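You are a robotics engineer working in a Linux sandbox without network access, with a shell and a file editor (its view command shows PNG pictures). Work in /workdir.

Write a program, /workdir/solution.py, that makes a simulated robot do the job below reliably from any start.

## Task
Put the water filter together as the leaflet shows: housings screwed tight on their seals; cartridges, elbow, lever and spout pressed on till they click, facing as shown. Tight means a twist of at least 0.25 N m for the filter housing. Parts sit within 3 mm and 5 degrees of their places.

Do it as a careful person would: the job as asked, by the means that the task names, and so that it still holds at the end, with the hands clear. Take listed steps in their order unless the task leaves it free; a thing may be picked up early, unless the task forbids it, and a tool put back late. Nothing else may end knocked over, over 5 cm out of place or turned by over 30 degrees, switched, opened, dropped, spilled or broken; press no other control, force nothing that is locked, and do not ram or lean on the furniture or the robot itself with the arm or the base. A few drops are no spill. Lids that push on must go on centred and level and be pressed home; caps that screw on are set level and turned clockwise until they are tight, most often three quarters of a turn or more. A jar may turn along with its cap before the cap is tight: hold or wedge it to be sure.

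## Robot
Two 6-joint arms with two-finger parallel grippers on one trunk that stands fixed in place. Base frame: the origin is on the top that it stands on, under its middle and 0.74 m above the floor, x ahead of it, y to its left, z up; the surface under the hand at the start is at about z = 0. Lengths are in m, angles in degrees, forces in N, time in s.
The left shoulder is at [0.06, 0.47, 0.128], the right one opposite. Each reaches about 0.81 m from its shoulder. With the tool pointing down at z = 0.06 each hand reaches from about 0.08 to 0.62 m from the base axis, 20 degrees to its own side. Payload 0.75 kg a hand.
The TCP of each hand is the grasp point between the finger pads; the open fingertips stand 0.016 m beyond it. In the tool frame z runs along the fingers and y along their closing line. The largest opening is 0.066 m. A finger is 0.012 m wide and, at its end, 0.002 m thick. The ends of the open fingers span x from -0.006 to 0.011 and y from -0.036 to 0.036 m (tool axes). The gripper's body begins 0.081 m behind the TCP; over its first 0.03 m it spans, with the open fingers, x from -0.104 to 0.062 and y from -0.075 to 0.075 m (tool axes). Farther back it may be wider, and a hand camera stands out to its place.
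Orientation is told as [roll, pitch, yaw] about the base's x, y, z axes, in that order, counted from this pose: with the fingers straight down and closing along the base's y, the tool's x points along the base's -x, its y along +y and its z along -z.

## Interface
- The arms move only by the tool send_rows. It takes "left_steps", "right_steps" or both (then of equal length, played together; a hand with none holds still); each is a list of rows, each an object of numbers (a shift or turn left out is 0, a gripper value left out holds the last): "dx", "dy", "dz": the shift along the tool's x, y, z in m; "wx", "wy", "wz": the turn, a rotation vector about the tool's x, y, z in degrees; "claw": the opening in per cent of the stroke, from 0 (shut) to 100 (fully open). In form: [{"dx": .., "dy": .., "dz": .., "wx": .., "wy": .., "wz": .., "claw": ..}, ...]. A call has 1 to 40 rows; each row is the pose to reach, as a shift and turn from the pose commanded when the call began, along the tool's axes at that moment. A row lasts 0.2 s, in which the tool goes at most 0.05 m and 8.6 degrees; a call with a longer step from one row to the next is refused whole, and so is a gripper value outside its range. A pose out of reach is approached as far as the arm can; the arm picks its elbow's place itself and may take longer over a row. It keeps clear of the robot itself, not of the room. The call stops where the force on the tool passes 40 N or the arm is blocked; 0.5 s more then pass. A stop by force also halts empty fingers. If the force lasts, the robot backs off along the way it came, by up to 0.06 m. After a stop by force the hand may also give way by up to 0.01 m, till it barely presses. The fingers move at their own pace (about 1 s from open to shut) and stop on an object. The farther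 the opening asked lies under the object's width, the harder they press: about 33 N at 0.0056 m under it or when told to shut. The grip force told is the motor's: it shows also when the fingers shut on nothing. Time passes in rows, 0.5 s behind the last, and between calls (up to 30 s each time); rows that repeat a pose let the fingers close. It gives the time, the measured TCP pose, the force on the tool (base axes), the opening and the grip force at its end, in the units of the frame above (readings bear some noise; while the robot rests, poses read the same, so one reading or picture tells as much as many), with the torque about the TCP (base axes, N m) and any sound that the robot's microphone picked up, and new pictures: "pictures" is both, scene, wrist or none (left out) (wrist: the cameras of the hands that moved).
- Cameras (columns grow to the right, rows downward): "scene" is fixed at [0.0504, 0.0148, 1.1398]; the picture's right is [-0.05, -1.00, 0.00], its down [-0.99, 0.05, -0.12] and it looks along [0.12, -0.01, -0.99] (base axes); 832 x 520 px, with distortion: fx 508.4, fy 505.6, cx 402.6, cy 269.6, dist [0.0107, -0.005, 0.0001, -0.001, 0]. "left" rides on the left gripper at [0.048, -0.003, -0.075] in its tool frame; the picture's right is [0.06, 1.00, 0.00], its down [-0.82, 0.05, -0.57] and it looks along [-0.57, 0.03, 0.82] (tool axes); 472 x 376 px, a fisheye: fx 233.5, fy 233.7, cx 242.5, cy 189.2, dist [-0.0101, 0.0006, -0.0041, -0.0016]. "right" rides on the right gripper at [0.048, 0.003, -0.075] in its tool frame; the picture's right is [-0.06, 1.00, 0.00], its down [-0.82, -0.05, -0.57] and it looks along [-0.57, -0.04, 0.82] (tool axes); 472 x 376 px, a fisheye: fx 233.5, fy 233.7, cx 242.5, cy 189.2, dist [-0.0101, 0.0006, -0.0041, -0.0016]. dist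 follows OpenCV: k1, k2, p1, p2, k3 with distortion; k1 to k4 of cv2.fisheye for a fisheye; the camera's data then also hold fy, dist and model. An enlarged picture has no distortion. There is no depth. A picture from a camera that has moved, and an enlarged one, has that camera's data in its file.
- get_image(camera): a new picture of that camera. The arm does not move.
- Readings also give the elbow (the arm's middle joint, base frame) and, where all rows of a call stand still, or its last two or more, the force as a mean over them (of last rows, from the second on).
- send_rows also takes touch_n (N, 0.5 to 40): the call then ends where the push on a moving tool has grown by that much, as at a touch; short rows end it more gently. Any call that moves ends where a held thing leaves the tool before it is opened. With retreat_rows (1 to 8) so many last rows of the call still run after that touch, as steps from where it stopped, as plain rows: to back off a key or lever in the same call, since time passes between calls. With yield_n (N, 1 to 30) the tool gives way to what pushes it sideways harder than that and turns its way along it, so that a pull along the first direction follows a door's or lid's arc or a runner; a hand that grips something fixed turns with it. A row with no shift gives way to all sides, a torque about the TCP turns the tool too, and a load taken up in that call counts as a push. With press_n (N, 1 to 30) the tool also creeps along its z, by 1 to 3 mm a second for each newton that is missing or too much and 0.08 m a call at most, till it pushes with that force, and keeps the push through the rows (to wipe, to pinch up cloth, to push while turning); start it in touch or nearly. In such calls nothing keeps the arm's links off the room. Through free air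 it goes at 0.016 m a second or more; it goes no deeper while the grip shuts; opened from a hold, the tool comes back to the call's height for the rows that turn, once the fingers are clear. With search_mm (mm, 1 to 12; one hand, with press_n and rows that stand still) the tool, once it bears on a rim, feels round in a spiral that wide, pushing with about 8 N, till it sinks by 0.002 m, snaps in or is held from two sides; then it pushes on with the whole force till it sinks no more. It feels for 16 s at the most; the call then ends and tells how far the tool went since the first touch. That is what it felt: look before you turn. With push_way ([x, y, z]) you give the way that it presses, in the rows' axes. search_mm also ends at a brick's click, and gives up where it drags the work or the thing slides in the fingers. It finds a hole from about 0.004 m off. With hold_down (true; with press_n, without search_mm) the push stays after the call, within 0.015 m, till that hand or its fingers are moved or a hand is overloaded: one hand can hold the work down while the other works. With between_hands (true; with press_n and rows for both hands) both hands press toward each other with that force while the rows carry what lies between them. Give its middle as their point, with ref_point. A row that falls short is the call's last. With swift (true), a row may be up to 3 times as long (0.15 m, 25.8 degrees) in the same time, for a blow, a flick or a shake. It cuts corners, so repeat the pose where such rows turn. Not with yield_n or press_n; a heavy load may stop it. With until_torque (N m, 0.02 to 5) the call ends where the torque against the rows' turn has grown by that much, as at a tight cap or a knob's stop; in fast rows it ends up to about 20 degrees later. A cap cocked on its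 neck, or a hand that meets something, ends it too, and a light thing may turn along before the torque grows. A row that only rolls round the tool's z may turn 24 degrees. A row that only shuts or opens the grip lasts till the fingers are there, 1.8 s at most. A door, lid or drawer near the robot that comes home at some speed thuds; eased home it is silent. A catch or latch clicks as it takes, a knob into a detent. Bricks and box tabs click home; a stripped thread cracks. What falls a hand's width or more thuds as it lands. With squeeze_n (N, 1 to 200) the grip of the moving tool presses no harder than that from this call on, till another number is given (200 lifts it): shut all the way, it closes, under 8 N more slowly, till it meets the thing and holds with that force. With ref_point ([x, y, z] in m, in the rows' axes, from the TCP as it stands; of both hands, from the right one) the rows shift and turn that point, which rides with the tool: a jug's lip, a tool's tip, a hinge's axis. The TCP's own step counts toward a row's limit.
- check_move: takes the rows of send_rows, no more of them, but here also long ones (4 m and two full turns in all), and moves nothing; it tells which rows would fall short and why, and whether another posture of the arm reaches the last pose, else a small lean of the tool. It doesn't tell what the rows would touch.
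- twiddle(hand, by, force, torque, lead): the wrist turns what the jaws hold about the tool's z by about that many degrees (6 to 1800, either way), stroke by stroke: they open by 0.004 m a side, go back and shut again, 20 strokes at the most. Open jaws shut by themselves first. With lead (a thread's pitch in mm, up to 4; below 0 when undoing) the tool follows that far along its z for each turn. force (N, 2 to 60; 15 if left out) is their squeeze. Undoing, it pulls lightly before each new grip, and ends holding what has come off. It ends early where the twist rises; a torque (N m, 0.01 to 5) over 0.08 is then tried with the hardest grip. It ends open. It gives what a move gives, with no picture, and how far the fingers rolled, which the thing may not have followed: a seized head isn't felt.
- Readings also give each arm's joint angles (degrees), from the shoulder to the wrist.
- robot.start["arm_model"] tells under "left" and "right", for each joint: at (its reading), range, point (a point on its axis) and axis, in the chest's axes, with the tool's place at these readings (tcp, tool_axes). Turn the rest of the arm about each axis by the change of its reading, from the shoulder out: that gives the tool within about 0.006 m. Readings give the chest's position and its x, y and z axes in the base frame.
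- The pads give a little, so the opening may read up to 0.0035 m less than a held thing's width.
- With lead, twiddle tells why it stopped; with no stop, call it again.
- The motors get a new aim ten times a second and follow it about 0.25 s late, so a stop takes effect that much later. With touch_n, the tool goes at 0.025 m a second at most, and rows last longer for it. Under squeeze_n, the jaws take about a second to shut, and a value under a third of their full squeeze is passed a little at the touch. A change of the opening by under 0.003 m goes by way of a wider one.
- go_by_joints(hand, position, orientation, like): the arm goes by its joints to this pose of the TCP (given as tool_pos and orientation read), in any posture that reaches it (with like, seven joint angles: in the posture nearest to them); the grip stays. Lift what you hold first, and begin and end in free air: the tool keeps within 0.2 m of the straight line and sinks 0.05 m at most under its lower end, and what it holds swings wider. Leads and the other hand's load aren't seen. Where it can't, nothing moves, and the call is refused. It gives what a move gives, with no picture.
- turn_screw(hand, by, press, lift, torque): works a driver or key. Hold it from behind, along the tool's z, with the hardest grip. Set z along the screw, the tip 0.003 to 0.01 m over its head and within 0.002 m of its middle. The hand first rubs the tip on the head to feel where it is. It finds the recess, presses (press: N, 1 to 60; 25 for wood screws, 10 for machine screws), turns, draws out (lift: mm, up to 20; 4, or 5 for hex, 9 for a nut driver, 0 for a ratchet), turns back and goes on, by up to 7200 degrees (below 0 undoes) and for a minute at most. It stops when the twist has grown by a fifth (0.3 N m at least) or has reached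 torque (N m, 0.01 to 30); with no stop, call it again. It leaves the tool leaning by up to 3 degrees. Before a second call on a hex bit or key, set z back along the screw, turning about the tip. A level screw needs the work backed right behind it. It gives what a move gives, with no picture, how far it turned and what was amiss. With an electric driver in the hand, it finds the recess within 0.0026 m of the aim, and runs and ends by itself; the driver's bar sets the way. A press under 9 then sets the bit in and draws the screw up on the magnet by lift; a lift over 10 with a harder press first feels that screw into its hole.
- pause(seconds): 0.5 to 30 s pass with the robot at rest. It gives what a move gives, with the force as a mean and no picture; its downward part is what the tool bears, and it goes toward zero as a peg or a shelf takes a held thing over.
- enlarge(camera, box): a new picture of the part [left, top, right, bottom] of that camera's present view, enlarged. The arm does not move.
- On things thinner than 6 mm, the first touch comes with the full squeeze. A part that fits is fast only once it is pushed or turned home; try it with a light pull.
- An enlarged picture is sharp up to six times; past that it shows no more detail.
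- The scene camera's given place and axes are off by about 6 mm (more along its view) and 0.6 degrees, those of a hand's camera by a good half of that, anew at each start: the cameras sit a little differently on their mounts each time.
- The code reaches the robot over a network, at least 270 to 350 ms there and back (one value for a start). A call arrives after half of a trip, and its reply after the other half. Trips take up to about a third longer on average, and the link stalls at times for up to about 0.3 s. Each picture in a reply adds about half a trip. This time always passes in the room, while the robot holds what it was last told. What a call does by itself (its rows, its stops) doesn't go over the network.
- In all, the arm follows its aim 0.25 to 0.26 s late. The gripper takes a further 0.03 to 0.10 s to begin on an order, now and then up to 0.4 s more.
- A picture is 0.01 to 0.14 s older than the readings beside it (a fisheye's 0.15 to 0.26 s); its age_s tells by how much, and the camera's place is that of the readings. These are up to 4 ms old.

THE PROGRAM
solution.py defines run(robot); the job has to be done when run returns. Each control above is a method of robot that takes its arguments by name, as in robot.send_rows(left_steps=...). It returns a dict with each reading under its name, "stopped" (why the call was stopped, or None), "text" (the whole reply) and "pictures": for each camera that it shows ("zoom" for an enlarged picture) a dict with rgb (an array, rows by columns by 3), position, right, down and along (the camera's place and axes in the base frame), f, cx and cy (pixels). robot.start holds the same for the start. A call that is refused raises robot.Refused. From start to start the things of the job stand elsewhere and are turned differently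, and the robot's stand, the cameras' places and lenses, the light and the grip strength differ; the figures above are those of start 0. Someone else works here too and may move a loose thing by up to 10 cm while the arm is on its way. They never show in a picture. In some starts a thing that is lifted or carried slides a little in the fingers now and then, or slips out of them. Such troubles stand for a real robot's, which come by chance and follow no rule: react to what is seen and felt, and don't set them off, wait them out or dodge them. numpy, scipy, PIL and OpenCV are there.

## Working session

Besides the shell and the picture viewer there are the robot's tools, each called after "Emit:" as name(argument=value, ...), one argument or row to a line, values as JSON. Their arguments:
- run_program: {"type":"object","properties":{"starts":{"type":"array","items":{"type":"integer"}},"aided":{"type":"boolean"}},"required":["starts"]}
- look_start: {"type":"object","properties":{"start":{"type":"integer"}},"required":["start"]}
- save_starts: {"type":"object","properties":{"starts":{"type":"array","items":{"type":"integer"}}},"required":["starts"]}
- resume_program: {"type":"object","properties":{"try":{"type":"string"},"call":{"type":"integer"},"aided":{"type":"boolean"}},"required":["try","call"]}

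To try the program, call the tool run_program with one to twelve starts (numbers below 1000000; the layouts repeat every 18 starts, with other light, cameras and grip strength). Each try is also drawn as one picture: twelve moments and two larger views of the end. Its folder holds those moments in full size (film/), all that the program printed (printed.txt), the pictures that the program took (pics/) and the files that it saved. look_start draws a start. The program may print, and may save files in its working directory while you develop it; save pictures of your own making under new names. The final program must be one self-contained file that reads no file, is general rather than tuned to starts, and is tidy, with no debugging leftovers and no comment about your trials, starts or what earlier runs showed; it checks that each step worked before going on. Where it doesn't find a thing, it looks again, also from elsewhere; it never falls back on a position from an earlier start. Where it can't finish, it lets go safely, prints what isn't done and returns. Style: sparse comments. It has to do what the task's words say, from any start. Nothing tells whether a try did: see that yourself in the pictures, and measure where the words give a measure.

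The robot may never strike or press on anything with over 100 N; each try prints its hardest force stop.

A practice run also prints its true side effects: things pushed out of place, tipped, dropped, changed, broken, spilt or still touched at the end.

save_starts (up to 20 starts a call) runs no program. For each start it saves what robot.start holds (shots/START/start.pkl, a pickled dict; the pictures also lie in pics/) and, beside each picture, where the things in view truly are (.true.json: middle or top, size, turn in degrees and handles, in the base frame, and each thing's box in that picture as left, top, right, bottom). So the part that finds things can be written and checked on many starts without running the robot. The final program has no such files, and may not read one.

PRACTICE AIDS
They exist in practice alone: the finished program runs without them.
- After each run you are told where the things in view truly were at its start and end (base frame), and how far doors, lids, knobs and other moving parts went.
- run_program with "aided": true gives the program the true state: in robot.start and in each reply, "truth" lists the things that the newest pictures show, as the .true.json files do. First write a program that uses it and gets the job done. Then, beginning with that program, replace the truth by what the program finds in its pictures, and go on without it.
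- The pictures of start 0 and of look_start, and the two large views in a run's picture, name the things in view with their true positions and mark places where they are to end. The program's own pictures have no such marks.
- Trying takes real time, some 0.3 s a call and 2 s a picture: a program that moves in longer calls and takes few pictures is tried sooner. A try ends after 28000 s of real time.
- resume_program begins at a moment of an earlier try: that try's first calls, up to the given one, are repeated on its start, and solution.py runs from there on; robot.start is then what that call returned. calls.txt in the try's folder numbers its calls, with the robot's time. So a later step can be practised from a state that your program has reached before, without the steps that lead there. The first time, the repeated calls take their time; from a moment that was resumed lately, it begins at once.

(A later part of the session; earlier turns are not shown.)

```bash
cd /workdir && ls && wc -l src/*.py && cat build.sh show.sh && cat src/kin.py src/cam.py src/solid.py
```

```text
__pycache__
build.sh
dev.py
ft.py
mont.py
old
pics
replay.py
runs
shots
show.sh
solution.py
src
start0
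sub.py
t1.py
t10.py
t2.py
t3.py
t4.py
t5.py
t6.py
t7.py
t8.py
t9.py
tmp
  219 src/arm.py
   75 src/calib.py
   37 src/cam.py
   54 src/devlib.py
   30 src/exp.py
    1 src/exp1.py
   25 src/fake.py
  191 src/find.py
  147 src/fit.py
   63 src/grasp.py
  413 src/job.py
  166 src/kin.py
   84 src/parts.py
   92 src/plan.py
  100 src/solid.py
  166 src/world.py
 1863 total
#!/bin/bash
# usage: build.sh extra modules
cd /workdir/src; out=/workdir/solution.py; : > $out
for m in kin cam solid parts fit calib arm grasp world plan find job "$@"; do [ -f $m.py ] && cat $m.py >> $out; done
python -m py_compile $out && wc -l $out
#!/bin/bash
grep -v 'send_rows {} head pan, tilt: \[[-0-9., ]*\]$' /workdir/runs/$1/dev.txt | sed 's/head pan, tilt: \[[-0-9., ]*\] | //; s/head pan, tilt: \[[-0-9., ]*\]//; s/, '"'push_way'"': \[[^]]*\]//; s/np\.float64//g; s/np\.//g; s/, /,/g'
"""Puts the water filter together: seals, elbow, lever, cartridges, housings and spout."""
import re
from functools import lru_cache

import cv2
import numpy as np
from scipy.linalg import block_diag
from scipy.sparse.csgraph import dijkstra
from scipy.spatial import ConvexHull
from scipy.spatial.transform import Rotation

X, Y, Z = np.eye(3)


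# ---- Geometry

def unit(v):
    return v / (np.linalg.norm(v, axis=-1, keepdims=True) + 1e-12)


def ramp(x, lo, hi):
    return np.clip((x - lo) / (hi - lo), 0, 1)


def rot(v):
    return Rotation.from_rotvec(v).as_matrix()


def rotvec(R):
    return Rotation.from_matrix(R).as_rotvec()


def spin(axis, angle):
    i, j = (axis + 1) % 3, (axis + 2) % 3
    R = np.zeros(np.shape(angle) + (3, 3))
    R[..., axis, axis] = 1
    R[..., i, i] = R[..., j, j] = np.cos(angle)
    R[..., j, i], R[..., i, j] = np.sin(angle), -np.sin(angle)
    return R


def rx(degrees):
    return spin(0, np.radians(degrees))


def ry(degrees):
    return spin(1, np.radians(degrees))


def rz(degrees):
    return spin(2, np.radians(degrees))


def pose(R=np.eye(3), p=(0, 0, 0)):
    T = np.zeros(np.broadcast_shapes(np.shape(R)[:-2], np.shape(p)[:-1]) + (4, 4))
    T[..., :3, :3], T[..., :3, 3], T[..., 3, 3] = R, p, 1
    return T


def inv(T):
    return np.linalg.inv(T)


def apply(T, p):
    return np.asarray(p) @ T[:3, :3].T + T[:3, 3]


def raised(T, height):
    return pose(p=np.multiply.outer(height, Z)) @ T


def backed(T, distance):
    return T @ pose(p=np.multiply.outer(distance, -Z))


def nudged(T, x, about):
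    R = rot(x[3:])
    return pose(R @ T[:3, :3], about + x[:3] + R @ (T[:3, 3] - about))


def gap(T, start, about):
    """The shift of a point, and the turn about it, that lead from start to T."""
    return np.r_[apply(T @ inv(start), about) - about, rotvec(T[:3, :3] @ start[:3, :3].T)]


def heading(v):
    return np.degrees(np.arctan2(v[1], v[0]))


def angle_between(a, b):
    return np.degrees(np.arccos(np.clip(np.sum(unit(a) * unit(b), -1), -1, 1)))


def spread(shift, turn, R=np.eye(3), arm=np.zeros(3)):
    """Covariance of a pose from its deviations (m, degrees) along the axes R, at the end of an arm from the pivot."""
    A = np.kron(np.eye(2), R) * np.r_[np.broadcast_to(shift, 3), np.radians(np.broadcast_to(turn, 3))]
    A[:3] += np.cross(A[3:].T, arm).T
    return A @ A.T


# ---- Arm kinematics

SHOULDER = {'left': np.array([0.06, 0.47, 0.128]), 'right': np.array([0.06, -0.47, 0.128])}
LINKS = ((2, (0, 0, 0)), (1, (0.06, 0, 0.3)), (1, (0, 0, 0.3)), (2, (0, 0, 0)), (1, (0, 0, 0.2)), (2, (0, 0, 0)))
LIMITS = np.array([[-130, -95, 26, -162, -80, -166], [130, 63, 165, 162, 118, 166]])
DOWN = np.diag([-1.0, 1, -1])
STROKE = 0.066


def chain(side, q):
    """The frames of the six joints; the last one is the tool's."""
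    R, p, frames = np.eye(3), SHOULDER[side], []
    for k, (axis, link) in enumerate(LINKS):
        R = R @ spin(axis, q[..., k])
        frames.append(pose(R, p))
        p = p + R @ link
    return frames


def tool_at(side, q):
    return chain(side, q)[-1]


def jacobian(side, q, about):
    frames = np.array(chain(side, q))
    axes = np.array([F[:3, axis] for F, (axis, _) in zip(frames, LINKS)])
    return np.c_[np.cross(axes, about - frames[:, :3, 3]), axes].T


def postures(side, T):
    """Joint angles for tool poses, with the wrist bent down and bent up; NaN out of reach."""
    w = T[..., :3, 3] - 0.2 * T[..., :3, 2] - SHOULDER[side]
    r, upper, kink = np.hypot(w[..., 0], w[..., 1]), np.hypot(0.06, 0.3), np.arctan2(0.06, 0.3)
    cos = (r * r + w[..., 2] ** 2 - upper ** 2 - 0.09) / (0.6 * upper)
    bend = np.arccos(np.where(np.abs(cos) < 1, cos, np.nan))
    waist = np.arctan2(w[..., 1], w[..., 0])
    shoulder = np.arctan2(r, w[..., 2]) - np.arctan2(0.3 * np.sin(bend), upper + 0.3 * np.cos(bend)) - kink
    W = np.swapaxes(spin(2, waist) @ spin(1, shoulder + bend + kink), -1, -2) @ T[..., :3, :3]
    return np.stack([np.stack([waist, shoulder, bend + kink, np.arctan2(s * W[..., 1, 2], s * W[..., 0, 2]),
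                               s * np.arccos(np.clip(W[..., 2, 2], -1, 1)),
                               np.arctan2(s * W[..., 2, 1], -s * W[..., 2, 0])], -1) for s in (1, -1)])


def posture_near(side, T, like):
    q = like + (postures(side, T) - like + np.pi) % (2 * np.pi) - np.pi
    far = np.abs(q - like).sum(-1)
    return np.where((far[1] < far[0])[..., None], q[1], q[0])


def strain(q):
    """A cost that grows toward the joints' limits and is infinite beyond them."""
    d = np.degrees(q)
    room = np.minimum(d - LIMITS[0], LIMITS[1] - d)
    room[..., 4] = np.minimum(room[..., 4], np.maximum(98 - d[..., 4], 120 - np.abs(d[..., 5])))
    return np.where(room.min(-1) > 0, np.sum(ramp(room, 22, 0) ** 2, -1), np.inf)


def straight(side, q, T, about=None):
    """Joint angles along the straight way from q to the tool pose T."""
    start = tool_at(side, q)
    about = start[:3, 3] if about is None else about
    way, path = gap(T, start, about), [q]
    steps = int(max(np.linalg.norm(way[:3]) / 0.008, np.linalg.norm(way[3:]) / 0.06)) + 1
    for k in range(1, steps + 1):
        path.append(posture_near(side, nudged(start, way * k / steps, about), path[-1]))


# ---- Cameras

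class View:
    """A picture in balanced colours, with the pose of its camera."""

    def __init__(self, picture, gain, reading, scale=1.0):
        self.rgb, self.side, self.reading = picture['rgb'], reading.side, reading
        if scale < 1:
            self.rgb = cv2.resize(self.rgb, None, fx=scale, fy=scale, interpolation=cv2.INTER_AREA)
        self.image = self.rgb.astype(np.float32) * np.float32(gain)
        self.f, self.fy = scale * picture['f'], scale * picture.get('fy', picture['f'])
        self.centre = scale * (np.array([picture['cx'], picture['cy']]) + 0.5) - 0.5
        self.fisheye, self.k = picture.get('model') == 'fisheye', picture.get('dist')
        U, _, V = np.linalg.svd(np.c_[picture['right'], picture['down'], picture['along']])
        self.T = self.told = pose(U @ V, picture['position'])
        self.blockers = []

    def project(self, p):
        c, k = (np.asarray(p) - self.T[:3, 3]) @ self.T[:3, :3], self.k
        if self.fisheye:
            r = np.hypot(c[..., 0], c[..., 1]) + 1e-12
            a = np.minimum(np.arctan2(r, c[..., 2]), 1.45)
            s = a * (1 + a ** 2 * (k[0] + a ** 2 * (k[1] + a ** 2 * (k[2] + a ** 2 * k[3])))) / r
        else:
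            s = 1 / np.maximum(c[..., 2], 1e-4)
        return c[..., :2] * s[..., None] * [self.f, self.fy] + self.centre

    def slopes(self, p):
        """How the pixels of points change with their x, y and z."""
        return np.stack([self.project(p + d) - self.project(p) for d in 1e-5 * np.eye(3)], -1) * 1e5

    def shows(self, uv, margin=3):
        h, w = self.rgb.shape[:2]
        inside = np.all((uv > margin) & (uv < np.array([w, h]) - 1 - margin), -1)
        return inside & (np.linalg.norm(uv - self.centre, axis=-1) < 1.02 * self.f) if self.fisheye else inside


# ---- Models

class Solid:
    """A convex piece of a model, from corners in mm. One without a colour has no outline to fit."""

    def __init__(self, corners, colour=None):
        p = np.asarray(corners, float) / 1000
        hull = ConvexHull(p)
        eq, self.colour = hull.equations, colour
        face, k = np.divmod(np.arange(3 * len(eq)), 3)
        other = hull.neighbors.ravel()
        keep = (face < other) & (np.sum(eq[face, :3] * eq[other, :3], 1) < 1 - 1e-7)
        face, other, k = face[keep], other[keep], k[keep]
        self.a, self.b = p[hull.simplices[face, (k + 1) % 3]], p[hull.simplices[face, (k + 2) % 3]]
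        self.sides = eq[face], eq[other]
        self.planes = eq[np.unique(np.round(eq, 6) + 0.0, axis=0, return_index=True)[1]]
        self.corners = p[hull.vertices]
        self.middle, self.half = (p.min(0) + p.max(0)) / 2, np.ptp(p, axis=0) / 2
        self.radius = np.linalg.norm(p - self.middle, axis=1).max()

    def hit(self, eye, rays):
        depth = np.full(len(rays), np.inf)
        to = self.middle - eye
        near = np.flatnonzero(to @ to - (rays @ to) ** 2 < self.radius ** 2)
        if len(near):
            slope = rays[near] @ self.planes[:, :3].T
            t = -(self.planes[:, :3] @ eye + self.planes[:, 3]) / (slope + 1e-15)
            enter, leave = np.where(slope < 0, t, 0).max(1), np.where(slope < 0, np.inf, t).min(1)
            depth[near] = np.where((enter < leave) & (enter > 0), enter, np.inf)
        return depth

    def outline(self, eye, step):
        """Points, tangents and outward directions of the silhouette."""
        front, back = (side[:, :3] @ eye + side[:, 3] > 0 for side in self.sides)
        a, b = self.a[front != back], self.b[front != back]
        length = np.linalg.norm(b - a, axis=1)
        ends = np.cumsum(length)
        s = np.arange(0.5 * step, length.sum() - 1e-9, step)
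        i = np.searchsorted(ends, s)
        along = (b - a)[i] / length[i, None]
        p = b[i] - along * (ends[i] - s)[:, None]
        out = unit(np.cross(along, p - eye))
        return p, along, out * np.sign(np.sum(out * (p - self.middle), 1))[:, None]


class Model:
    def __init__(self, *solids):
        self.solids = solids
        self.corners = p = np.vstack([s.corners for s in solids])
        self.middle, self.half = (p.min(0) + p.max(0)) / 2, np.ptp(p, axis=0) / 2
        self.radius = np.linalg.norm(p - self.middle, axis=1).max()


def turned(profile, colour=None, at=(0, 0, 0), R=np.eye(3)):
    """A solid of revolution from (radius, height) pairs."""
    a = np.arange(28) * 2 * np.pi / 28
    p = np.vstack([np.c_[1.004 * r * np.cos(a), 1.004 * r * np.sin(a), h + 0 * a] for r, h in profile])
    return Solid(p @ R.T + at, colour)


def block(lo, hi, colour=None, fillet=0.0):
    signs = np.array([(i, j, k) for i in (-1, 1) for j in (-1, 1) for k in (-1, 1)])
    core = np.where(signs < 0, lo, hi) - signs * fillet
    fan = unit(np.array([v for v in np.ndindex(3, 3, 3) if max(v) == 2], float))
    return Solid(np.vstack([c + fillet * fan * s for c, s in zip(core, signs)]), colour)


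def swept(sections, colour):
    return [Solid(np.vstack(pair), colour) for pair in zip(sections[:-1], sections[1:])]


def cast(scene, eye, rays):
    """Depth and colour of the first solid that each ray meets, and its number; scene: [(model, pose)]."""
    depth, first, colours = np.full(len(rays), np.inf), np.full(len(rays), -1), []
    for model, T in scene:
        e, r = (eye - T[:3, 3]) @ T[:3, :3], rays @ T[:3, :3]
        to = model.middle - e
        if np.any(to @ to - np.maximum(r @ to, 0) ** 2 < model.radius ** 2):
            for solid in model.solids:
                d = solid.hit(e, r)
                first[d < depth] = len(colours)
                depth = np.minimum(d, depth)
                colours.append(solid.colour or '')
    return depth, np.array(colours + [''])[first], first


def distances(points, scene, cap):
    """Distance from points to the nearest solid, where it is under cap."""
    best = np.array(cap, float)
    for model, T in scene:
        p = (points - T[:3, 3]) @ T[:3, :3]
        near = np.flatnonzero((np.abs(p - model.middle) - model.half).max(1) < best)
        for solid in model.solids if len(near) else ():
            box = np.linalg.norm(np.maximum(np.abs(p[near] - solid.middle) - solid.half, 0), axis=1)
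            i, box = near[box < best[near]], box[box < best[near]]
            d = (p[i] @ solid.planes[:, :3].T + solid.planes[:, 3]).max(1)
            best[i] = np.minimum(best[i], np.where(box > 0, np.maximum(d, box), d))
    return best
```

```bash
cd /workdir && cat src/parts.py src/fit.py
```

```text
def base_model():
    necks = [solid for x in (-50, 50) for solid in (turned([(24.7, 32), (24.7, 46), (23, 48)], 'white top', (x, 30, 0)),
                                                    turned([(4.7, 48), (4.7, 58), (3.7, 60)], 'blue', (x, 30, 0)))]
    top = [(sx * (104 + r * np.cos(a)), sy * (69 + r * np.sin(a)), z) for sx in (-1, 1) for sy in (-1, 1)
           for a in np.radians([0, 30, 60, 90]) for r, z in ((0.1, 32), (2, 31.65), (3.9, 30.6), (5.2, 29))]
    return Model(Solid(top, 'white top'), block([-110, -75, 10.5], [110, 75, 31.9], 'white', 6), *necks,
                 turned([(9.6, 32), (9.6, 48)], 'blue', (-72, -47, 0)),
                 turned([(11, 32), (11, 48)], None, (0, -47, 0)),
                 turned([(10, 32), (10, 38)], None, (72, -47, 0)),
                 turned([(3.3, 38), (3.3, 48), (2.1, 50)], 'brass', (72, -47, 0)))


def cartridge_model(colour):
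    return Model(turned([(19, 0), (19, 13.5)], colour), turned([(18.6, 13.5), (18.6, 94)], colour),
                 turned([(19, 94), (19, 98.7), (17.7, 100)], colour))


def spout_model():
    ring = rz(np.arange(0, 360, 30)) @ [5.05, 0, 0]
    bend = [(ring + [0, 30, 0]) @ rx(a).T + [0, -30, 130] for a in range(0, 181, 18)]
    return Model(turned([(5, 0), (6, 1.5), (6, 14)], 'chrome'), turned([(10.5, 14), (10.5, 42), (6.5, 50)], 'chrome'),
                 *swept([ring + [0, 0, 50], *bend, bend[-1] - [0, 0, 17]], 'chrome'))


def tray_model():
    rim = [np.array([[r, 0, z] for r in (12, 16) for z in (0, 10)]) @ rz(a + b).T + rz(a) @ [119, 119, 0]
           for a in range(0, 360, 90) for b in (0, 45, 90)]
    return Model(block([-128, -128, 0], [128, 128, 4], 'grey'), *swept(rim + rim[:1], 'grey'))


@lru_cache(8)
def hand_model(width):
    solids = [block([-27, -77, -112], [27, 77, -81]), block([-28, -25, -230], [28, 25, -112]),
              block([-104, -25, -160], [-25, 25, -108])]
    for s in (-1, 1):
        tip = [(x, y, 16) for x in (-2, 8.4) for y in (0, 0.5)]
        middle = [(x, y, -30) for x in (-15.7, 18.2) for y in (3.2, 18.8)]
        root = [(x, y, z) for x, z in ((-24, -50), (-24, -81), (33, -45), (33, -81)) for y in (3.2, 28)]
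        solids += [Solid((np.array(corners) + [0, 500 * width, 0]) * [1, s, 1], colour)
                   for corners, colour in ((tip + middle, 'black'), (middle + root, None))]
    return Model(*solids)


MODELS = {
    'base': base_model(),
    'seal': Model(*swept([np.array([[r, 0, z] for r in (25.55, 29.6) for z in (0, 3.5)]) @ rz(a).T
                          for a in range(0, 361, 15)], 'red')),
    'elbow': Model(turned([(3.1, 0), (4, 1.3), (4, 14)], 'ivory'), turned([(8, 14), (8, 38), (5, 42)], 'ivory'),
                   turned([(7.5, 0), (7.5, 22)], 'ivory', (0, 0, 32), ry(-90)),
                   turned([(6, 22), (6, 26)], 'blue', (0, 0, 32), ry(-90))),
    'lever': Model(turned([(11, 0), (11, 21), (9.5, 23)], 'glossy'), block([-3.7, -40, 8.6], [3.7, -5, 22], 'glossy', 1.2)),
    'sediment': cartridge_model('ivory'),
    'carbon': cartridge_model('black'),
    'housing': Model(turned([(29, 0), (29, 16)], 'glossy'), turned([(28, 16), (28, 122)]),
                     turned([(28.9, 122), (28.9, 125.5), (25.5, 129)], 'blue'),
                     turned([(19.7, 129), (19.7, 142), (17.7, 144)], 'blue')),
    'spout': spout_model(),
    'tray': tray_model(),
    'rails': Model(*[block([x - 4, -110, 4], [x + 4, -40, 13], 'grey') for x in (-66, -44, 44, 66)],
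                   turned([(10, 4), (10, 20)], 'grey', (0, 96, 0))),
    'leaflet': Model(Solid([(x, y, z + d) for x in (-210, 210) for y, z in ((-96.5, 0), (90, 263)) for d in (0, 2)],
                           'white')),
}


def resting(kind, *turns):
    return [pose(R, -(MODELS[kind].corners @ R.T)[:, 2].min() * Z) for R in turns]


# The ways in which a part may be laid on the table, and all the ways in which a thing may be found.
RESTS = {kind: [pose()] for kind in MODELS} | {
    'elbow': resting('elbow', rx(90), rx(-90)),
    'lever': resting('lever', np.eye(3), rx(10) @ ry(90), rx(10) @ ry(-90)),
    'spout': resting('spout', ry(92) @ rz(-2), ry(-92) @ rz(2))}
POSES = RESTS | {kind: RESTS[kind] + resting(kind, R) for kind, R in (
    ('lever', rx(180)), ('sediment', rx(90)), ('carbon', rx(90)), ('housing', rx(90)), ('spout', rx(2)))}
BASE_MARKS = np.array([(x, y, 0.033) for x in (-0.105, 0, 0.105) for y in (-0.07, 0, 0.07) if x or y])
FOREARM = Model(block([-28, -28, -40], [28, 28, 330]))
UPPER_ARM = Model(Solid([(x + a, y, z) for a, z in ((0, -40), (40, 330)) for x in (-35, 45) for y in (-50, 50)]))
ROBOT_STAND = Model(turned([(55, 0), (55, 25)]), turned([(25, 0), (25, 1100)]),
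                    *[solid for y in (-470, 470) for solid in (turned([(125, 0), (125, 22)], None, (60, y, 0)),
                                                               turned([(70, 0), (70, 160)], None, (60, y, 0)))])


# ---- Fitting models to pictures

def tones(rgb):
    """Log brightness and two log colour ratios of balanced colours."""
    l = np.log(rgb + 10.0)
    return (l[..., 0] + l[..., 1] + l[..., 2]) / 3, l[..., 0] - l[..., 1], l[..., 2] - l[..., 1]


def looks(colour, rgb):
    """How well balanced colours fit a material, 0 to 1."""
    y, a, b = tones(rgb)
    if colour == 'blue':
        return ramp(b - a, 0.25, 0.65)
    if colour == 'glossy':
        return ramp(b, 0.02, 0.16)
    if colour == 'red':
        return ramp(a + 0.5 * b, 0.35, 0.7) * ramp(a, 0.3, 0.6)
    if colour == 'wood':
        return ramp(a - b, 0.28, 0.42) * ramp(a + 0.5 * b, 0.4, 0.25) * ramp(b, -0.08, -0.18)
    if colour == 'brass':
        return ramp(b, -0.3, -0.6)
    plain = ramp(np.abs(a - b), 0.42, 0.24)
    if colour in ('white', 'ivory'):
        return plain * ramp(y, 4.1, 4.7)
    if colour == 'black':
        return plain * ramp(y, 4.45, 4.1)
    if colour == 'grey':
        return plain * ramp(y, 3.7, 4.2)
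    return np.ones_like(y)


def akin(a, b):
    return np.any([np.isin(a, kin) & np.isin(b, kin) for kin in (('white', 'ivory'), ('blue', 'glossy'))], 0) | (a == b)


def balance(rgb, before=None):
    """Gains that bring the table's wood to a standard colour."""
    pixels = rgb[::3, ::3].reshape(-1, 3).astype(float)
    y, a, b = tones(pixels)
    wood = pixels[(a - b > 0.5) & (a + 0.5 * b < 0.3) & (b < -0.2) & (b > -0.7) & (y > 3.9)]
    if len(wood) < 0.04 * len(pixels):
        return np.array([0.95, 1.03, 1.13]) if before is None else before
    return np.array([128, 97, 70]) / np.median(wood, 0)


def silhouette(model, T, eye, f, others=()):
    """A model's visible outline: points, tangents, outward directions, and the colours on both sides."""
    e, found = apply(inv(T), eye), []
    for n, s in enumerate(model.solids):
        if s.colour:
            p, along, out = s.outline(e, max(0.0008, 3 * max(np.linalg.norm(s.middle - e), s.radius) / f))
            found.append((apply(T, p), along @ T[:3, :3].T, out @ T[:3, :3].T, np.full(len(p), n)))
    p, along, out, own = map(np.concatenate, zip(*found))
    far = np.linalg.norm(p - eye, axis=1)
    side = out * np.maximum(0.0003, 1.2 * far / f)[:, None]
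    depth, colour, first = (x.reshape(2, -1) for x in cast([(model, T), *others], eye, unit(np.vstack([p - side, p + side]) - eye)))
    keep = (first[0] == own) & (depth[1] > far + np.where(colour[0] == colour[1], 0.005, -0.002))
    colour[colour == 'white top'] = 'white'
    return p[keep], along[keep], out[keep], *colour[:, keep]


def contour(view, model, T, others=()):
    """The outline in a view: points, their pixels and normals, and the colours on both sides."""
    p, along, out, inner, outer = silhouette(model, T, view.T[:3, 3], view.f, [*others, *view.blockers])
    uv = view.project(p)
    normal = unit(view.project(p + along * 1e-4) - uv)[:, ::-1] * [-1, 1]
    normal *= np.sign(np.sum(normal * (view.project(p + out * 1e-4) - uv), 1))[:, None]
    keep = view.shows(uv)
    return p[keep], uv[keep], normal[keep], inner[keep], outer[keep]


def edges(view, uv, normal, inner, outer, reach):
    """The four likeliest places of each outline point along its normal, with their merits."""
    s = np.arange(-reach - 3, reach + 13)
    at = (uv[:, None] + normal[:, None] * s[:, None]).astype(np.float32)
    side = (normal[:, None, ::-1] * [0.8, -0.8]).astype(np.float32)
    line = sum(cv2.remap(view.image, at + d, None, cv2.INTER_LINEAR, borderMode=cv2.BORDER_REPLICATE) for d in (side, -side)) / 2
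    within, beyond = (line[:, :-4] + line[:, 1:-3]) / 2, (line[:, 3:-1] + line[:, 4:]) / 2
    dy, da, db = (q - p for p, q in zip(tones(within), tones(beyond)))
    contrast = dy ** 2 + 2 * da ** 2 + 2 * db ** 2
    merit = contrast / (contrast + np.array([{'chrome': 0.07, 'ivory': 0.11}.get(c, 0.2) for c in inner])[:, None] ** 2)
    for c in set(inner):
        i = inner == c
        like, alone = looks(c, line[i]), ~akin(inner[i], outer[i])[:, None]
        merit[i] *= 0.03 + np.maximum(like[:, :-4], like[:, 1:-3])
        if c in ('blue', 'glossy', 'red', 'black'):
            merit[i] *= 1 - 0.9 * like[:, 4:] * alone
        elif c == 'white':
            merit[i] *= 1 - 0.8 * like[:, 4:] * ramp(dy[i], -0.2, 0)
        elif c == 'chrome':
            merit[i] *= 0.05 + 1 / (1 + sum(np.roll(contrast[i], -k, 1) for k in range(4, 10)) / 0.04)
    i = (outer == 'white') & (inner != 'white')
    merit[i] *= 0.1 + looks('white', line[i, 4:])
    slope = np.linalg.norm(line[:, 3:-1] - line[:, 1:-3], axis=2)
    a, b, c = slope[:, :-2], slope[:, 1:-1], slope[:, 2:]
    merit = merit[:, 1:-1] * ((b >= a) & (b > c) & (s[3:-3] <= reach)) * view.shows(at[:, 3:-3])
    place = s[3:-3] + 0.5 * (a - c) / np.minimum(a - 2 * b + c, -1e-6)
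    best = np.argsort(-merit, 1)[:, :4]
    return np.take_along_axis(place * (merit > 0), best, 1), np.take_along_axis(merit, best, 1)


def settle(J, crease, place, merit, prior, pull, reach, swell):
    """Robust solution of the linearised edge fit, narrowing from reach to a pixel; the outline may swell a little."""
    x, scale = np.zeros(7), np.linalg.norm(J[:, :3], axis=1)
    blur, J = np.hypot(0.45, np.where(crease, 0.0012, 0.00025) * scale), np.c_[J, scale * ~crease]
    prior, pull = block_diag(prior, swell ** -2), np.r_[pull, 0]
    for width in np.geomspace(reach / 2, max(0.6, reach / 8), 9):
        miss = place - (J @ x)[:, None]
        w = merit * np.exp(-0.5 * (miss / np.maximum(width, 1.3 * blur)[:, None]) ** 2)
        w *= (min(1.0, 40 / len(J)) / np.maximum(blur, width / 3) ** 2 / (w.sum(1) + 0.12))[:, None]
        H = (J * w.sum(1)[:, None]).T @ J
        x = np.linalg.solve(H + prior, J.T @ (w * place).sum(1) + pull)
    miss = (place - (J @ x)[:, None]) / (2.2 * blur[:, None])
    H = H[:6, :6] - np.outer(H[6, :6], H[6, :6]) / (H + prior)[6, 6]
    global SWELL; SWELL = x[6]  #dev
    return x[:6], H, np.minimum(1, 1.5 * merit * np.exp(-0.5 * miss ** 2)).max(1)


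class Fit:
    """A model's pose refined on the edges in some views; doubt is the covariance of the expected pose."""

    def __init__(self, views, model, expected, doubt, others=(), start=None):
        T, prior, info, reach = expected if start is None else start, np.linalg.inv(doubt), 0, None
        for passes in range(6):
            about, found = apply(T, model.middle), []
            for view in views:
                p, uv, normal, inner, outer = contour(view, model, T, others)
                if len(p) > 3:
                    G = np.einsum('ni,nij->nj', normal, view.slopes(p))
                    found.append((np.c_[G, np.cross(p - about, G)], view, uv, normal, inner, outer))
            if not found:
                self.score, self.count = 0.0, 0
                break
            J = np.vstack([row[0] for row in found])
            reach = (reach + 1) // 2 if reach else int(np.clip(2.5 * np.sqrt(np.sum(J @ doubt * J, 1).max()), 6, 40))
            rows = [(row[4] == row[5], *edges(*row[1:], max(reach, 4))) for row in found]
            x, info, support = settle(J, *map(np.concatenate, zip(*rows)), prior, prior @ gap(expected, T, about),
                                      max(reach, 4), 0.0004 if model.solids[0].colour == 'chrome' else 0.0001)
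            weight = np.concatenate([np.where(akin(*row[4:]), 0.15, 1) for row in found])
            T, self.score, self.count = nudged(T, x, about), np.average(support, weights=weight), weight.sum()
            if reach <= 5 and passes:
                break
        self.T, self.doubt = T, np.linalg.inv(prior + info)
        self.miss = gap(T, expected, apply(expected, model.middle))
        self.surprise = self.miss @ prior @ self.miss
```

```bash
cd /workdir && cat src/calib.py src/arm.py src/grasp.py
```

```text
# ---- Calibration

class Reading:
    """What the motors of one arm tell."""

    def __init__(self, side, reply):
        self.side, self.width = side, reply[side + '_gripper_width']
        R = Rotation.from_euler('xyz', reply[side + '_orientation'], degrees=True).as_matrix()
        self.T = pose(R @ DOWN, reply[side + '_tool_pos'])
        q = np.radians(np.delete(reply[side + '_joint angles'], 2)) * ([-1, 1, 1, -1, 1, -1] if side == 'left' else 1)
        J, miss = jacobian(side, q, self.T[:3, 3]), gap(self.T, tool_at(side, q), self.T[:3, 3])
        weight = np.linalg.inv(spread(0.00005, 0.03))
        self.q = q + np.linalg.solve(J.T @ weight @ J + np.eye(6) / 0.002 ** 2, J.T @ weight @ miss)


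class Calibration:
    """A Kalman filter over the joints' zeros, the cameras' mounts and the place of the filter's base."""

    JOINTS = {'left': slice(0, 6), 'right': slice(6, 12)}
    MOUNTS = {'left': slice(12, 18), 'right': slice(18, 24)}
    BASE = slice(24, 27)

    def __init__(self):
        joints, mount = np.radians([1, 0.8, 0.8, 3, 2, 3]), np.r_[[0.003] * 3, np.radians([0.35] * 3)]
        self.x, self.P = np.zeros(27), np.diag(np.r_[joints, joints, mount, mount, 1, 1, 1] ** 2)

    def zeros(self, side):
        return self.x[self.JOINTS[side]]

    def tool(self, reading, x=None):
        return tool_at(reading.side, reading.q + (self.x if x is None else x)[self.JOINTS[reading.side]])

    def camera(self, view, x=None):
        x = self.x if x is None else x
        mounted = inv(view.reading.T) @ view.told
        return self.tool(view.reading, x) @ nudged(mounted, x[self.MOUNTS[view.side]], mounted[:3, 3])

    def base(self, x=None):
        px, py, yaw = (self.x if x is None else x)[self.BASE]
        return pose(spin(2, yaw), (px, py, 0))

    def put_base(self, T):
        self.x[self.BASE] = T[0, 3], T[1, 3], np.radians(heading(T[:, 0]))
        self.P[self.BASE], self.P[:, self.BASE] = 0, 0
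        self.loosen_base(0.03, 6)

    def loosen_base(self, shift, turn):
        self.P[self.BASE, self.BASE] += np.diag([shift, shift, np.radians(turn)]) ** 2

    def expect(self, view, where, model, x):
        """How a thing at where(x) should appear in a view: its pose, and that pose's change with x."""
        seen = [view.T @ inv(self.camera(view, y)) @ where(y) for y in x + np.vstack([0 * x, 1e-5 * np.eye(len(x))])]
        about = apply(seen[0], model.middle)
        return seen[0], np.stack([gap(T, seen[0], about) for T in seen[1:]], 1) * 1e5

    def learn(self, views, where, model, scatter, others=()):
        """Fits a thing that should be at where(x) in views from one place, and learns from a good fit."""
        expected, J = self.expect(views[0], where, model, self.x)
        S = J @ self.P @ J.T + scatter
        fit = Fit(views, model, expected, S, others)
        miss, fit.good = fit.miss, fit.score > 0.6 and fit.count > 40 and fit.surprise < 40
        if fit.good:
            x = self.x + self.P @ J.T @ np.linalg.solve(S, miss)
            if np.abs(x - self.x).max() > 0.005:
                expected, J = self.expect(views[0], where, model, x)
                S = J @ self.P @ J.T + scatter
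                miss = gap(fit.T, expected, apply(expected, model.middle)) + J @ (x - self.x)
            K = self.P @ J.T @ np.linalg.inv(S)
            self.x, self.P = self.x + K @ miss, self.P - K @ (S - fit.doubt) @ K.T
            fit.in_camera = inv(views[0].T) @ fit.T
            for view in views:
                view.T = self.camera(view)
        return fit


# ---- Moving an arm

class Trouble(Exception):
    """A step did not go as it should."""


def hand_balls(width):
    """Spheres (x, y, z, radius) that hold the gripper, in the tool's frame."""
    balls = [(x, y, -97, 24) for x in (-11, 11) for y in (-63, -32, 0, 32, 63)] + [(54, 0, -82, 24)]
    balls += [(0, 0, z, 38) for z in (-130, -165, -200)] + [(x, 0, -134, 38) for x in (-50, -82)]
    for s in (-1, 1):
        balls += [(x, s * (500 * width + 16), z, 15) for x in (-11, 4, 20) for z in (-46, -66)]
        for z in (14.5, 11, 6, 0, -8, -18, -29):
            t = (16 - z) / 46
            r = max(1.5, 0.6 + 8.4 * t)
            balls += [(x, s * (500 * width + 0.7 + 10.5 * t), z, r)
                      for x in np.linspace(-2 - 13.7 * t + 0.7 * r, 8.4 + 9.8 * t - 0.7 * r, 3)]
    return np.array(balls) / 1000


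def skin_balls(model, T):
    """Small spheres all over a model."""
    p = np.vstack([s.a + t * (s.b - s.a) for s in model.solids for t in np.linspace(0, 1, 12)])
    p = p[np.unique(np.floor(p / (0.25 * model.radius)), axis=0, return_index=True)[1]]
    return np.c_[apply(T, p), np.full(len(p), 0.002)]


ARM_BALLS = {1: np.array([(0.2 * z, 0, z, 0.05) for z in (0.18, 0.24, 0.3)]),
             2: np.array([(0, 0, z, 0.038) for z in np.arange(0.05, 0.27, 0.045)])}


def clearance(side, q, balls, scene, cap=0.03):
    """The least distance, up to cap, from the arm at each posture to the scene."""
    frames, parts = chain(side, q.reshape(-1, 6)), {**ARM_BALLS, 5: balls}
    centres = np.concatenate([b[:, :3] @ np.swapaxes(frames[k][:, :3, :3], 1, 2) + frames[k][:, None, :3, 3]
                              for k, b in parts.items()], 1)
    radii = np.tile(np.concatenate([b[:, 3] for b in parts.values()]), len(centres))
    free = distances(centres.reshape(-1, 3), scene, radii + cap) - radii
    return free.reshape(centres.shape[:2]).min(1).reshape(q.shape[:-1])


def between(a, b):
    return np.linspace(a, b, int(np.abs((b - a) * [1, 1, 1, 0.4, 0.5, 0.3]).sum() / 0.035) + 2)


def route(side, start, goal, balls, scene):
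    """Joint angles along a short way with room to spare, found on a lazily checked roadmap."""
    rng, ends = np.random.default_rng(0), tool_at(side, np.array([start, goal]))
    least = np.minimum(clearance(side, np.array([start, goal]), balls, scene) - 0.003, 0.006)
    for count in (30, 160):
        mixed = start + rng.uniform(0, 1, (count, 1)) * (goal - start)
        T = pose(p=rng.uniform([-0.15, -0.12, 0], [0.08, 0.12, 0.22], (count, 3))) @ tool_at(side, mixed)
        lifts = [posture_near(side, pose(p=h * (Z + inward * unit(SHOULDER[side] - E[:3, 3]))) @ E, q)
                 for q, E in zip((start, goal), ends) for h in (0.04, 0.09, 0.16) for inward in (0, 0.7)]
        tucked = mixed[::3] * [1, 0, 0, 1, 1, 1] + rng.uniform([0, -0.7, 1, 0, 0, 0], [0, 0, 1.6, 0, 0, 0], mixed[::3].shape)
        nodes = np.vstack([lifts, posture_near(side, T, mixed), tucked])
        nodes = nodes[np.isfinite(strain(nodes))]
        nodes = np.vstack([start, goal, nodes[clearance(side, nodes, balls, scene) > 0.015]])
        cost = np.linalg.norm((nodes[:, None] - nodes) * [1, 1, 1, 0.5, 0.6, 0.4], axis=2) + 0.08
        checked = np.zeros(cost.shape, bool)
        for _ in range(4 * count):
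            total, before = dijkstra(cost, indices=1, return_predecessors=True)
            if total[0] > 100:
                break
            order = [0]
            while order[-1] != 1:
                order.append(before[order[-1]])
            legs = list(zip(order, order[1:]))
            if all(checked[leg] for leg in legs):
                return np.vstack([between(nodes[i], nodes[j]) for i, j in legs])
            for i, j in legs:
                if not checked[i, j]:
                    way = between(nodes[i], nodes[j])
                    free = clearance(side, way, balls, scene)
                    need = min(least[0] if 0 in (i, j) else 1, least[1] if 1 in (i, j) else 1, 0.006)
                    beyond = np.isinf(strain(way))
                    blocked = free.min() < need or beyond.any() and not beyond[[0, -1]].any()
                    cost[i, j] = cost[j, i] = cost[i, j] + 0.5 * np.sum(ramp(free, 0.03, 0) ** 2) + 1000 * blocked
                    checked[i, j] = checked[j, i] = True
    raise Trouble('the %s arm has no free way' % side)


STIFFNESS = np.array([165, 230, 300, 59, 130, 17])


class Arm:
    """Moves one arm in true coordinates, allowing for its joints' zeros, sag and friction."""

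    def __init__(self, world, side):
        self.world, self.side = world, side
        self.held = self.grip = self.row = None
        self.aim, self.loaded = self.reading.q, False

    @property
    def reading(self):
        return self.world.readings[self.side]

    @property
    def q(self):
        return self.reading.q + self.world.calibration.zeros(self.side)

    @property
    def T(self):
        return tool_at(self.side, self.q)

    @property
    def rubbing(self):
        """Where each joint stands within its dead band, from -1 to 1."""
        sag, friction = self.sag_and_friction(self.q)
        return np.clip((self.aim - self.reading.q - sag) / friction, -1, 1)

    @property
    def pinch(self):
        """The pinched point in the held part's frame."""
        return GRASPS[self.held.kind].point[self.row]

    def balls(self):
        hand = hand_balls(self.reading.width)
        return np.vstack([hand, skin_balls(self.held.model, self.grip)]) if self.held else hand

    def body(self):
        frames = chain(self.side, self.q)
        return [(hand_model(round(self.reading.width, 4)), frames[5]), (FOREARM, frames[2]), (UPPER_ARM, frames[1])]

    def sag_and_friction(self, q):
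        reach = np.linalg.norm((chain(self.side, q)[4][..., :3, 3] - SHOULDER[self.side])[..., :2], axis=-1)[..., None]
        return (np.radians([0.02, 0.05, -0.3, 0, 0, 0] + reach * [0, -2.9, 0, 0, 0, 0]),
                np.radians([0.12, 0.52, 0.3, 0.06, 0.17, 0.2] + reach * [0, 1.1, 0, 0, 0, 0]))

    def send(self, rows, **options):
        reply = self.world.call('send_rows', **{self.side + '_steps': rows}, **options)
        if reply['stopped']:
            self.aim, self.loaded = self.reading.q, False
        for arm in self.world.arms.values():
            gone = arm is self and 'left the tool' in str(reply['stopped'])
            if arm.held and (gone or arm.reading.width < GRASPS[arm.held.kind].width[arm.row] - 0.007):
                thing, arm.held = arm.held, None
                if thing.seat is None:
                    self.world.things.remove(thing)
                self.world.spot = arm.T[:3, 3]
                raise Trouble('the %s slipped out of the fingers' % thing.kind)
        if reply['stopped'] and not ('until_torque' in options and 'torque' in reply['stopped']):
            raise Trouble('the %s arm was %s' % (self.side, reply['stopped']))
        return reply

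    def give(self, q, force):
        """How far the joints yield when the tool presses down with a force."""
        return -force * jacobian(self.side, q, tool_at(self.side, q)[:3, 3])[2] / STIFFNESS if force else np.zeros(6)

    def follow(self, path, speed=1.0, push=0.0, **options):
        """Moves through joint angles, pressing down with a force."""
        if np.isnan(path).any():
            raise Trouble('out of the %s arm\'s reach' % self.side)
        sag, friction = self.sag_and_friction(np.vstack([self.q, path]))
        if not self.loaded:
            slack = friction[0] + np.radians(0.3)
            self.aim = self.reading.q + np.clip(self.aim - self.reading.q, sag[0] - slack, sag[0] + slack)
        rubbing, aims = self.rubbing, [self.aim]
        for q, step, droop, drag in zip(path, np.diff(np.vstack([self.q, path]), axis=0), sag[1:], friction[1:]):
            give = self.give(q, push)
            rubbing = np.where(np.abs(step) > 3e-4, np.sign(step), rubbing)
            rubbing = np.where((np.abs(give) > 0.05 * drag) & (np.abs(step) < 0.004), np.sign(give), rubbing)
            aims.append(q - self.world.calibration.zeros(self.side) + droop + drag * rubbing + give)
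        self.loaded = push > 0
        return self.drive(np.vstack([between(a, b) for a, b in zip(aims, aims[1:])]), speed, **options)

    def drive(self, aims, speed, **options):
        T = tool_at(self.side, aims)
        D = inv(T[:-1]) @ T[1:]
        effort = np.max([np.linalg.norm(D[:, :3, 3], axis=1) / 0.035, np.linalg.norm(rotvec(D[:, :3, :3]), axis=1) / 0.125,
                         np.abs(np.diff(aims, axis=0)).max(1) / 0.16], 0) / speed
        done = np.r_[0, np.cumsum(effort + 1e-9)]
        parts = np.linspace(0, done[-1], int(done[-1] / 36) + 2)
        for begin, end in zip(parts, parts[1:]):
            count = int(end - begin + min(3, 2 + end - begin))
            pace = np.minimum(3, np.minimum(np.arange(count) + 1, count - np.arange(count)))
            at = begin + (end - begin) * np.r_[0, np.cumsum(pace), pace.sum()] / pace.sum()
            q = np.stack([np.interp(at, done, joint) for joint in aims.T], 1)
            T, self.aim = tool_at(self.side, q), q[-1]
            rows = [dict(zip(('dx', 'dy', 'dz', 'wx', 'wy', 'wz'), np.r_[D[:3, 3], np.degrees(rotvec(D[:3, :3]))].tolist()))
                    for D in inv(T[0]) @ T[1:]]
            reply = self.send(rows, **options)
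            if reply['stopped']:
                break
        return reply

    def slide(self, T, speed=0.5, push=0.0):
        self.follow(straight(self.side, self.q, T)[1:], speed, push)

    def swing(self, start, pivot, angles, sink=0.0, **options):
        """Turns a tool pose about an upright axis from one angle to another, going down by sink for each degree."""
        path = [self.q]
        for a in np.linspace(*angles, int(abs(angles[1] - angles[0]) / 4) + 2)[1:]:
            path.append(posture_near(self.side, nudged(start, np.r_[0, 0, a * sink, 0, 0, np.radians(a)], pivot), path[-1]))
        return self.follow(np.array(path[1:]), **options)

    def travel(self, q):
        self.follow(route(self.side, self.q, q, self.balls(), self.world.obstacles(self)), 0.7 if self.held else 1.0)

    def trim(self, T, about=None, within=0.0009, tries=4):
        """Corrects the last millimetres with the joints that follow best; tells what is left."""
        about = T[:3, 3] if about is None else about
        weight = np.array([1, 1, 0.5, 0.04, 0.04, 0.04])
        for left in range(tries, -1, -1):
            miss = weight * gap(self.T, T, about)
            if np.linalg.norm(miss) < within or not left:
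                return np.linalg.norm(miss)
            J = weight[:, None] * jacobian(self.side, self.q, about)
            step = -np.linalg.solve(J.T @ J + 1e-5 * np.eye(6), J.T @ miss)
            stiff = np.where(step * self.rubbing < 0, [0.02, 0.25, 0.06, 0.01, 0.015, 0.005], 0.005)
            step = -np.linalg.solve(J.T @ J + np.diag(stiff ** 2), J.T @ miss)
            sag, friction = self.sag_and_friction(self.q)
            step += friction * (np.sign(step) - self.rubbing) * ramp(np.abs(step), 0.2 * friction, 0.6 * friction)
            self.drive(np.array([self.aim, self.aim + 0.85 * step]), 0.5)

    def claw(self, width):
        self.send([{'claw': float(np.clip(100 * width / STROKE, 0, 100))}])


# ---- Grasps

class Grasps:
    """Tool poses in a part's frame. Those in one row differ only by a turn that the part's shape hides.

    A set is: the pinched point, how far ahead of the TCP it lies, the width there (all in mm),
    the hand's azimuths and leans about that point, and a cost."""

    def __init__(self, kind, *sets):
        self.kind, rows = kind, []
        for point, depth, width, azimuths, leans, cost in sets:
            for lean in leans:
                G = pose(rz(np.array(azimuths)) @ ry(-lean) @ DOWN, np.array(point) / 1000) @ pose(p=(-0.0025, 0, -depth / 1000))
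                rows += [(g, np.array(point) / 1000, width / 1000, cost) for g in ([G] if kind in ROUND else G[:, None])]
        self.G, self.point, self.width, self.cost = (np.array(column) for column in zip(*rows))
        self.opening = np.minimum(self.width + 0.022, STROKE)


def both_ways(*leans):
    return sorted({*leans, *(-lean for lean in leans)})


ROUND = ('seal', 'sediment', 'carbon', 'housing')
AROUND, LEANS = range(0, 360, 15), (-90, -75, -60, -45, -30, -15, 0, 12, 24, 36, 48, 60, 75, 90)
CARTRIDGE = ((0, 0, 82), 4, 38, AROUND, LEANS, 0), ((0, 0, 58), 0, 38, AROUND, both_ways(45, 60, 75, 90), 0.2)
GRASPS = {grasps.kind: grasps for grasps in (
    Grasps('seal', ((0, 0, 1.75), 11.5, 59, AROUND, (-32, -20, 0, 12, 24, 36), 0), ((0, 0, 1.75), 14.6, 59, AROUND, [0], 1),
           ((0, 0, 1.75), 15.6, 59, AROUND, [12], 1.5)),
    Grasps('elbow', ((-9, 0, 32), 12, 34, (90, 270), both_ways(0, 20, 30, 38, 45, 52, 60, 70, 80, 90, 105, 120), 0.1),
           ((-1, 0, 31), 9, 16, (0, 180), both_ways(0, 15, 30, 45), 0)),
    Grasps('lever', ((0, 0, 14), 8, 22, [a for a in AROUND if abs(a % 180 - 90) < 50], LEANS[3:-3], 0),
           ((0, -14.5, 15), 10, 51, (90, 270), both_ways(0, 30, 45, 60, 120, 135, 150), 1.5)),
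    Grasps('sediment', *CARTRIDGE),
    Grasps('carbon', *CARTRIDGE),
    Grasps('housing', ((0, 0, 139), 10.5, 39.4, AROUND, LEANS[2:-2], 0),
           ((0, 0, 102), 0, 56, AROUND, both_ways(45, 60, 75, 90), 0.5)),
    Grasps('spout', ((0, 0, 112), 6, 10, AROUND, LEANS, 0.2),
           ((0, 0, 75), 6, 10, AROUND, both_ways(45, 60, 75, 90), 0), ((0, 0, 75), 12, 10, (90, 270), both_ways(45, 60), 1)),
)}
STAND_OFF = 0.075


def grasp_costs(side, T, grasps, rise, scene):
    """For a part at T: each grasp's cost, and its postures (at the part, risen, half risen, backed off, half so)."""
    at = T @ grasps.G
    q = postures(side, np.stack([at, raised(at, rise), raised(at, rise / 2), backed(at, STAND_OFF), backed(at, STAND_OFF / 2)], -3))
    swing = np.abs(q - q[..., :1, :]).max((-1, -2))
    cost = strain(q).max(-1) + 2 * ramp(np.abs(q[..., 4]).min(-1), 0.5, 0) ** 2 + ramp(swing, 0.5, 1.2) ** 2
    cost += 0.5 * (angle_between(at[..., :3, 2], -Z) / 60) ** 2 + 0.15 * (at[..., 2, 0] < -0.1)
    cost = np.where((swing < 1.2) & (at[..., 2, 2] < 0.05) & (np.abs(at[..., 2, 1]) < 0.33), cost, np.inf)
    cost, q = cost.min(0), np.where((cost[1] < cost[0])[..., None, None], q[1], q[0])
    for opening in set(grasps.opening):
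        balls, part = hand_balls(opening), [(MODELS[grasps.kind], T)]
        tips = balls[:, 3] < 0.004
        for stops, spheres, things, wanted in (([0], balls[~tips], scene, 0.015), ([0], balls[tips], scene, 0.002),
                                               ([1, 2, 3, 4], balls, scene, 0.015), ([0, 4], balls, part, 0.002)):
            left = np.isfinite(cost) & (grasps.opening == opening)[:, None]
            if left.any():
                free = clearance(side, q[left][:, stops], spheres, things, wanted).min(1)
                cost[left] += np.where(free > 0, 1.5 * ramp(free, wanted, 0) ** 2, np.inf)
    return cost, q
```

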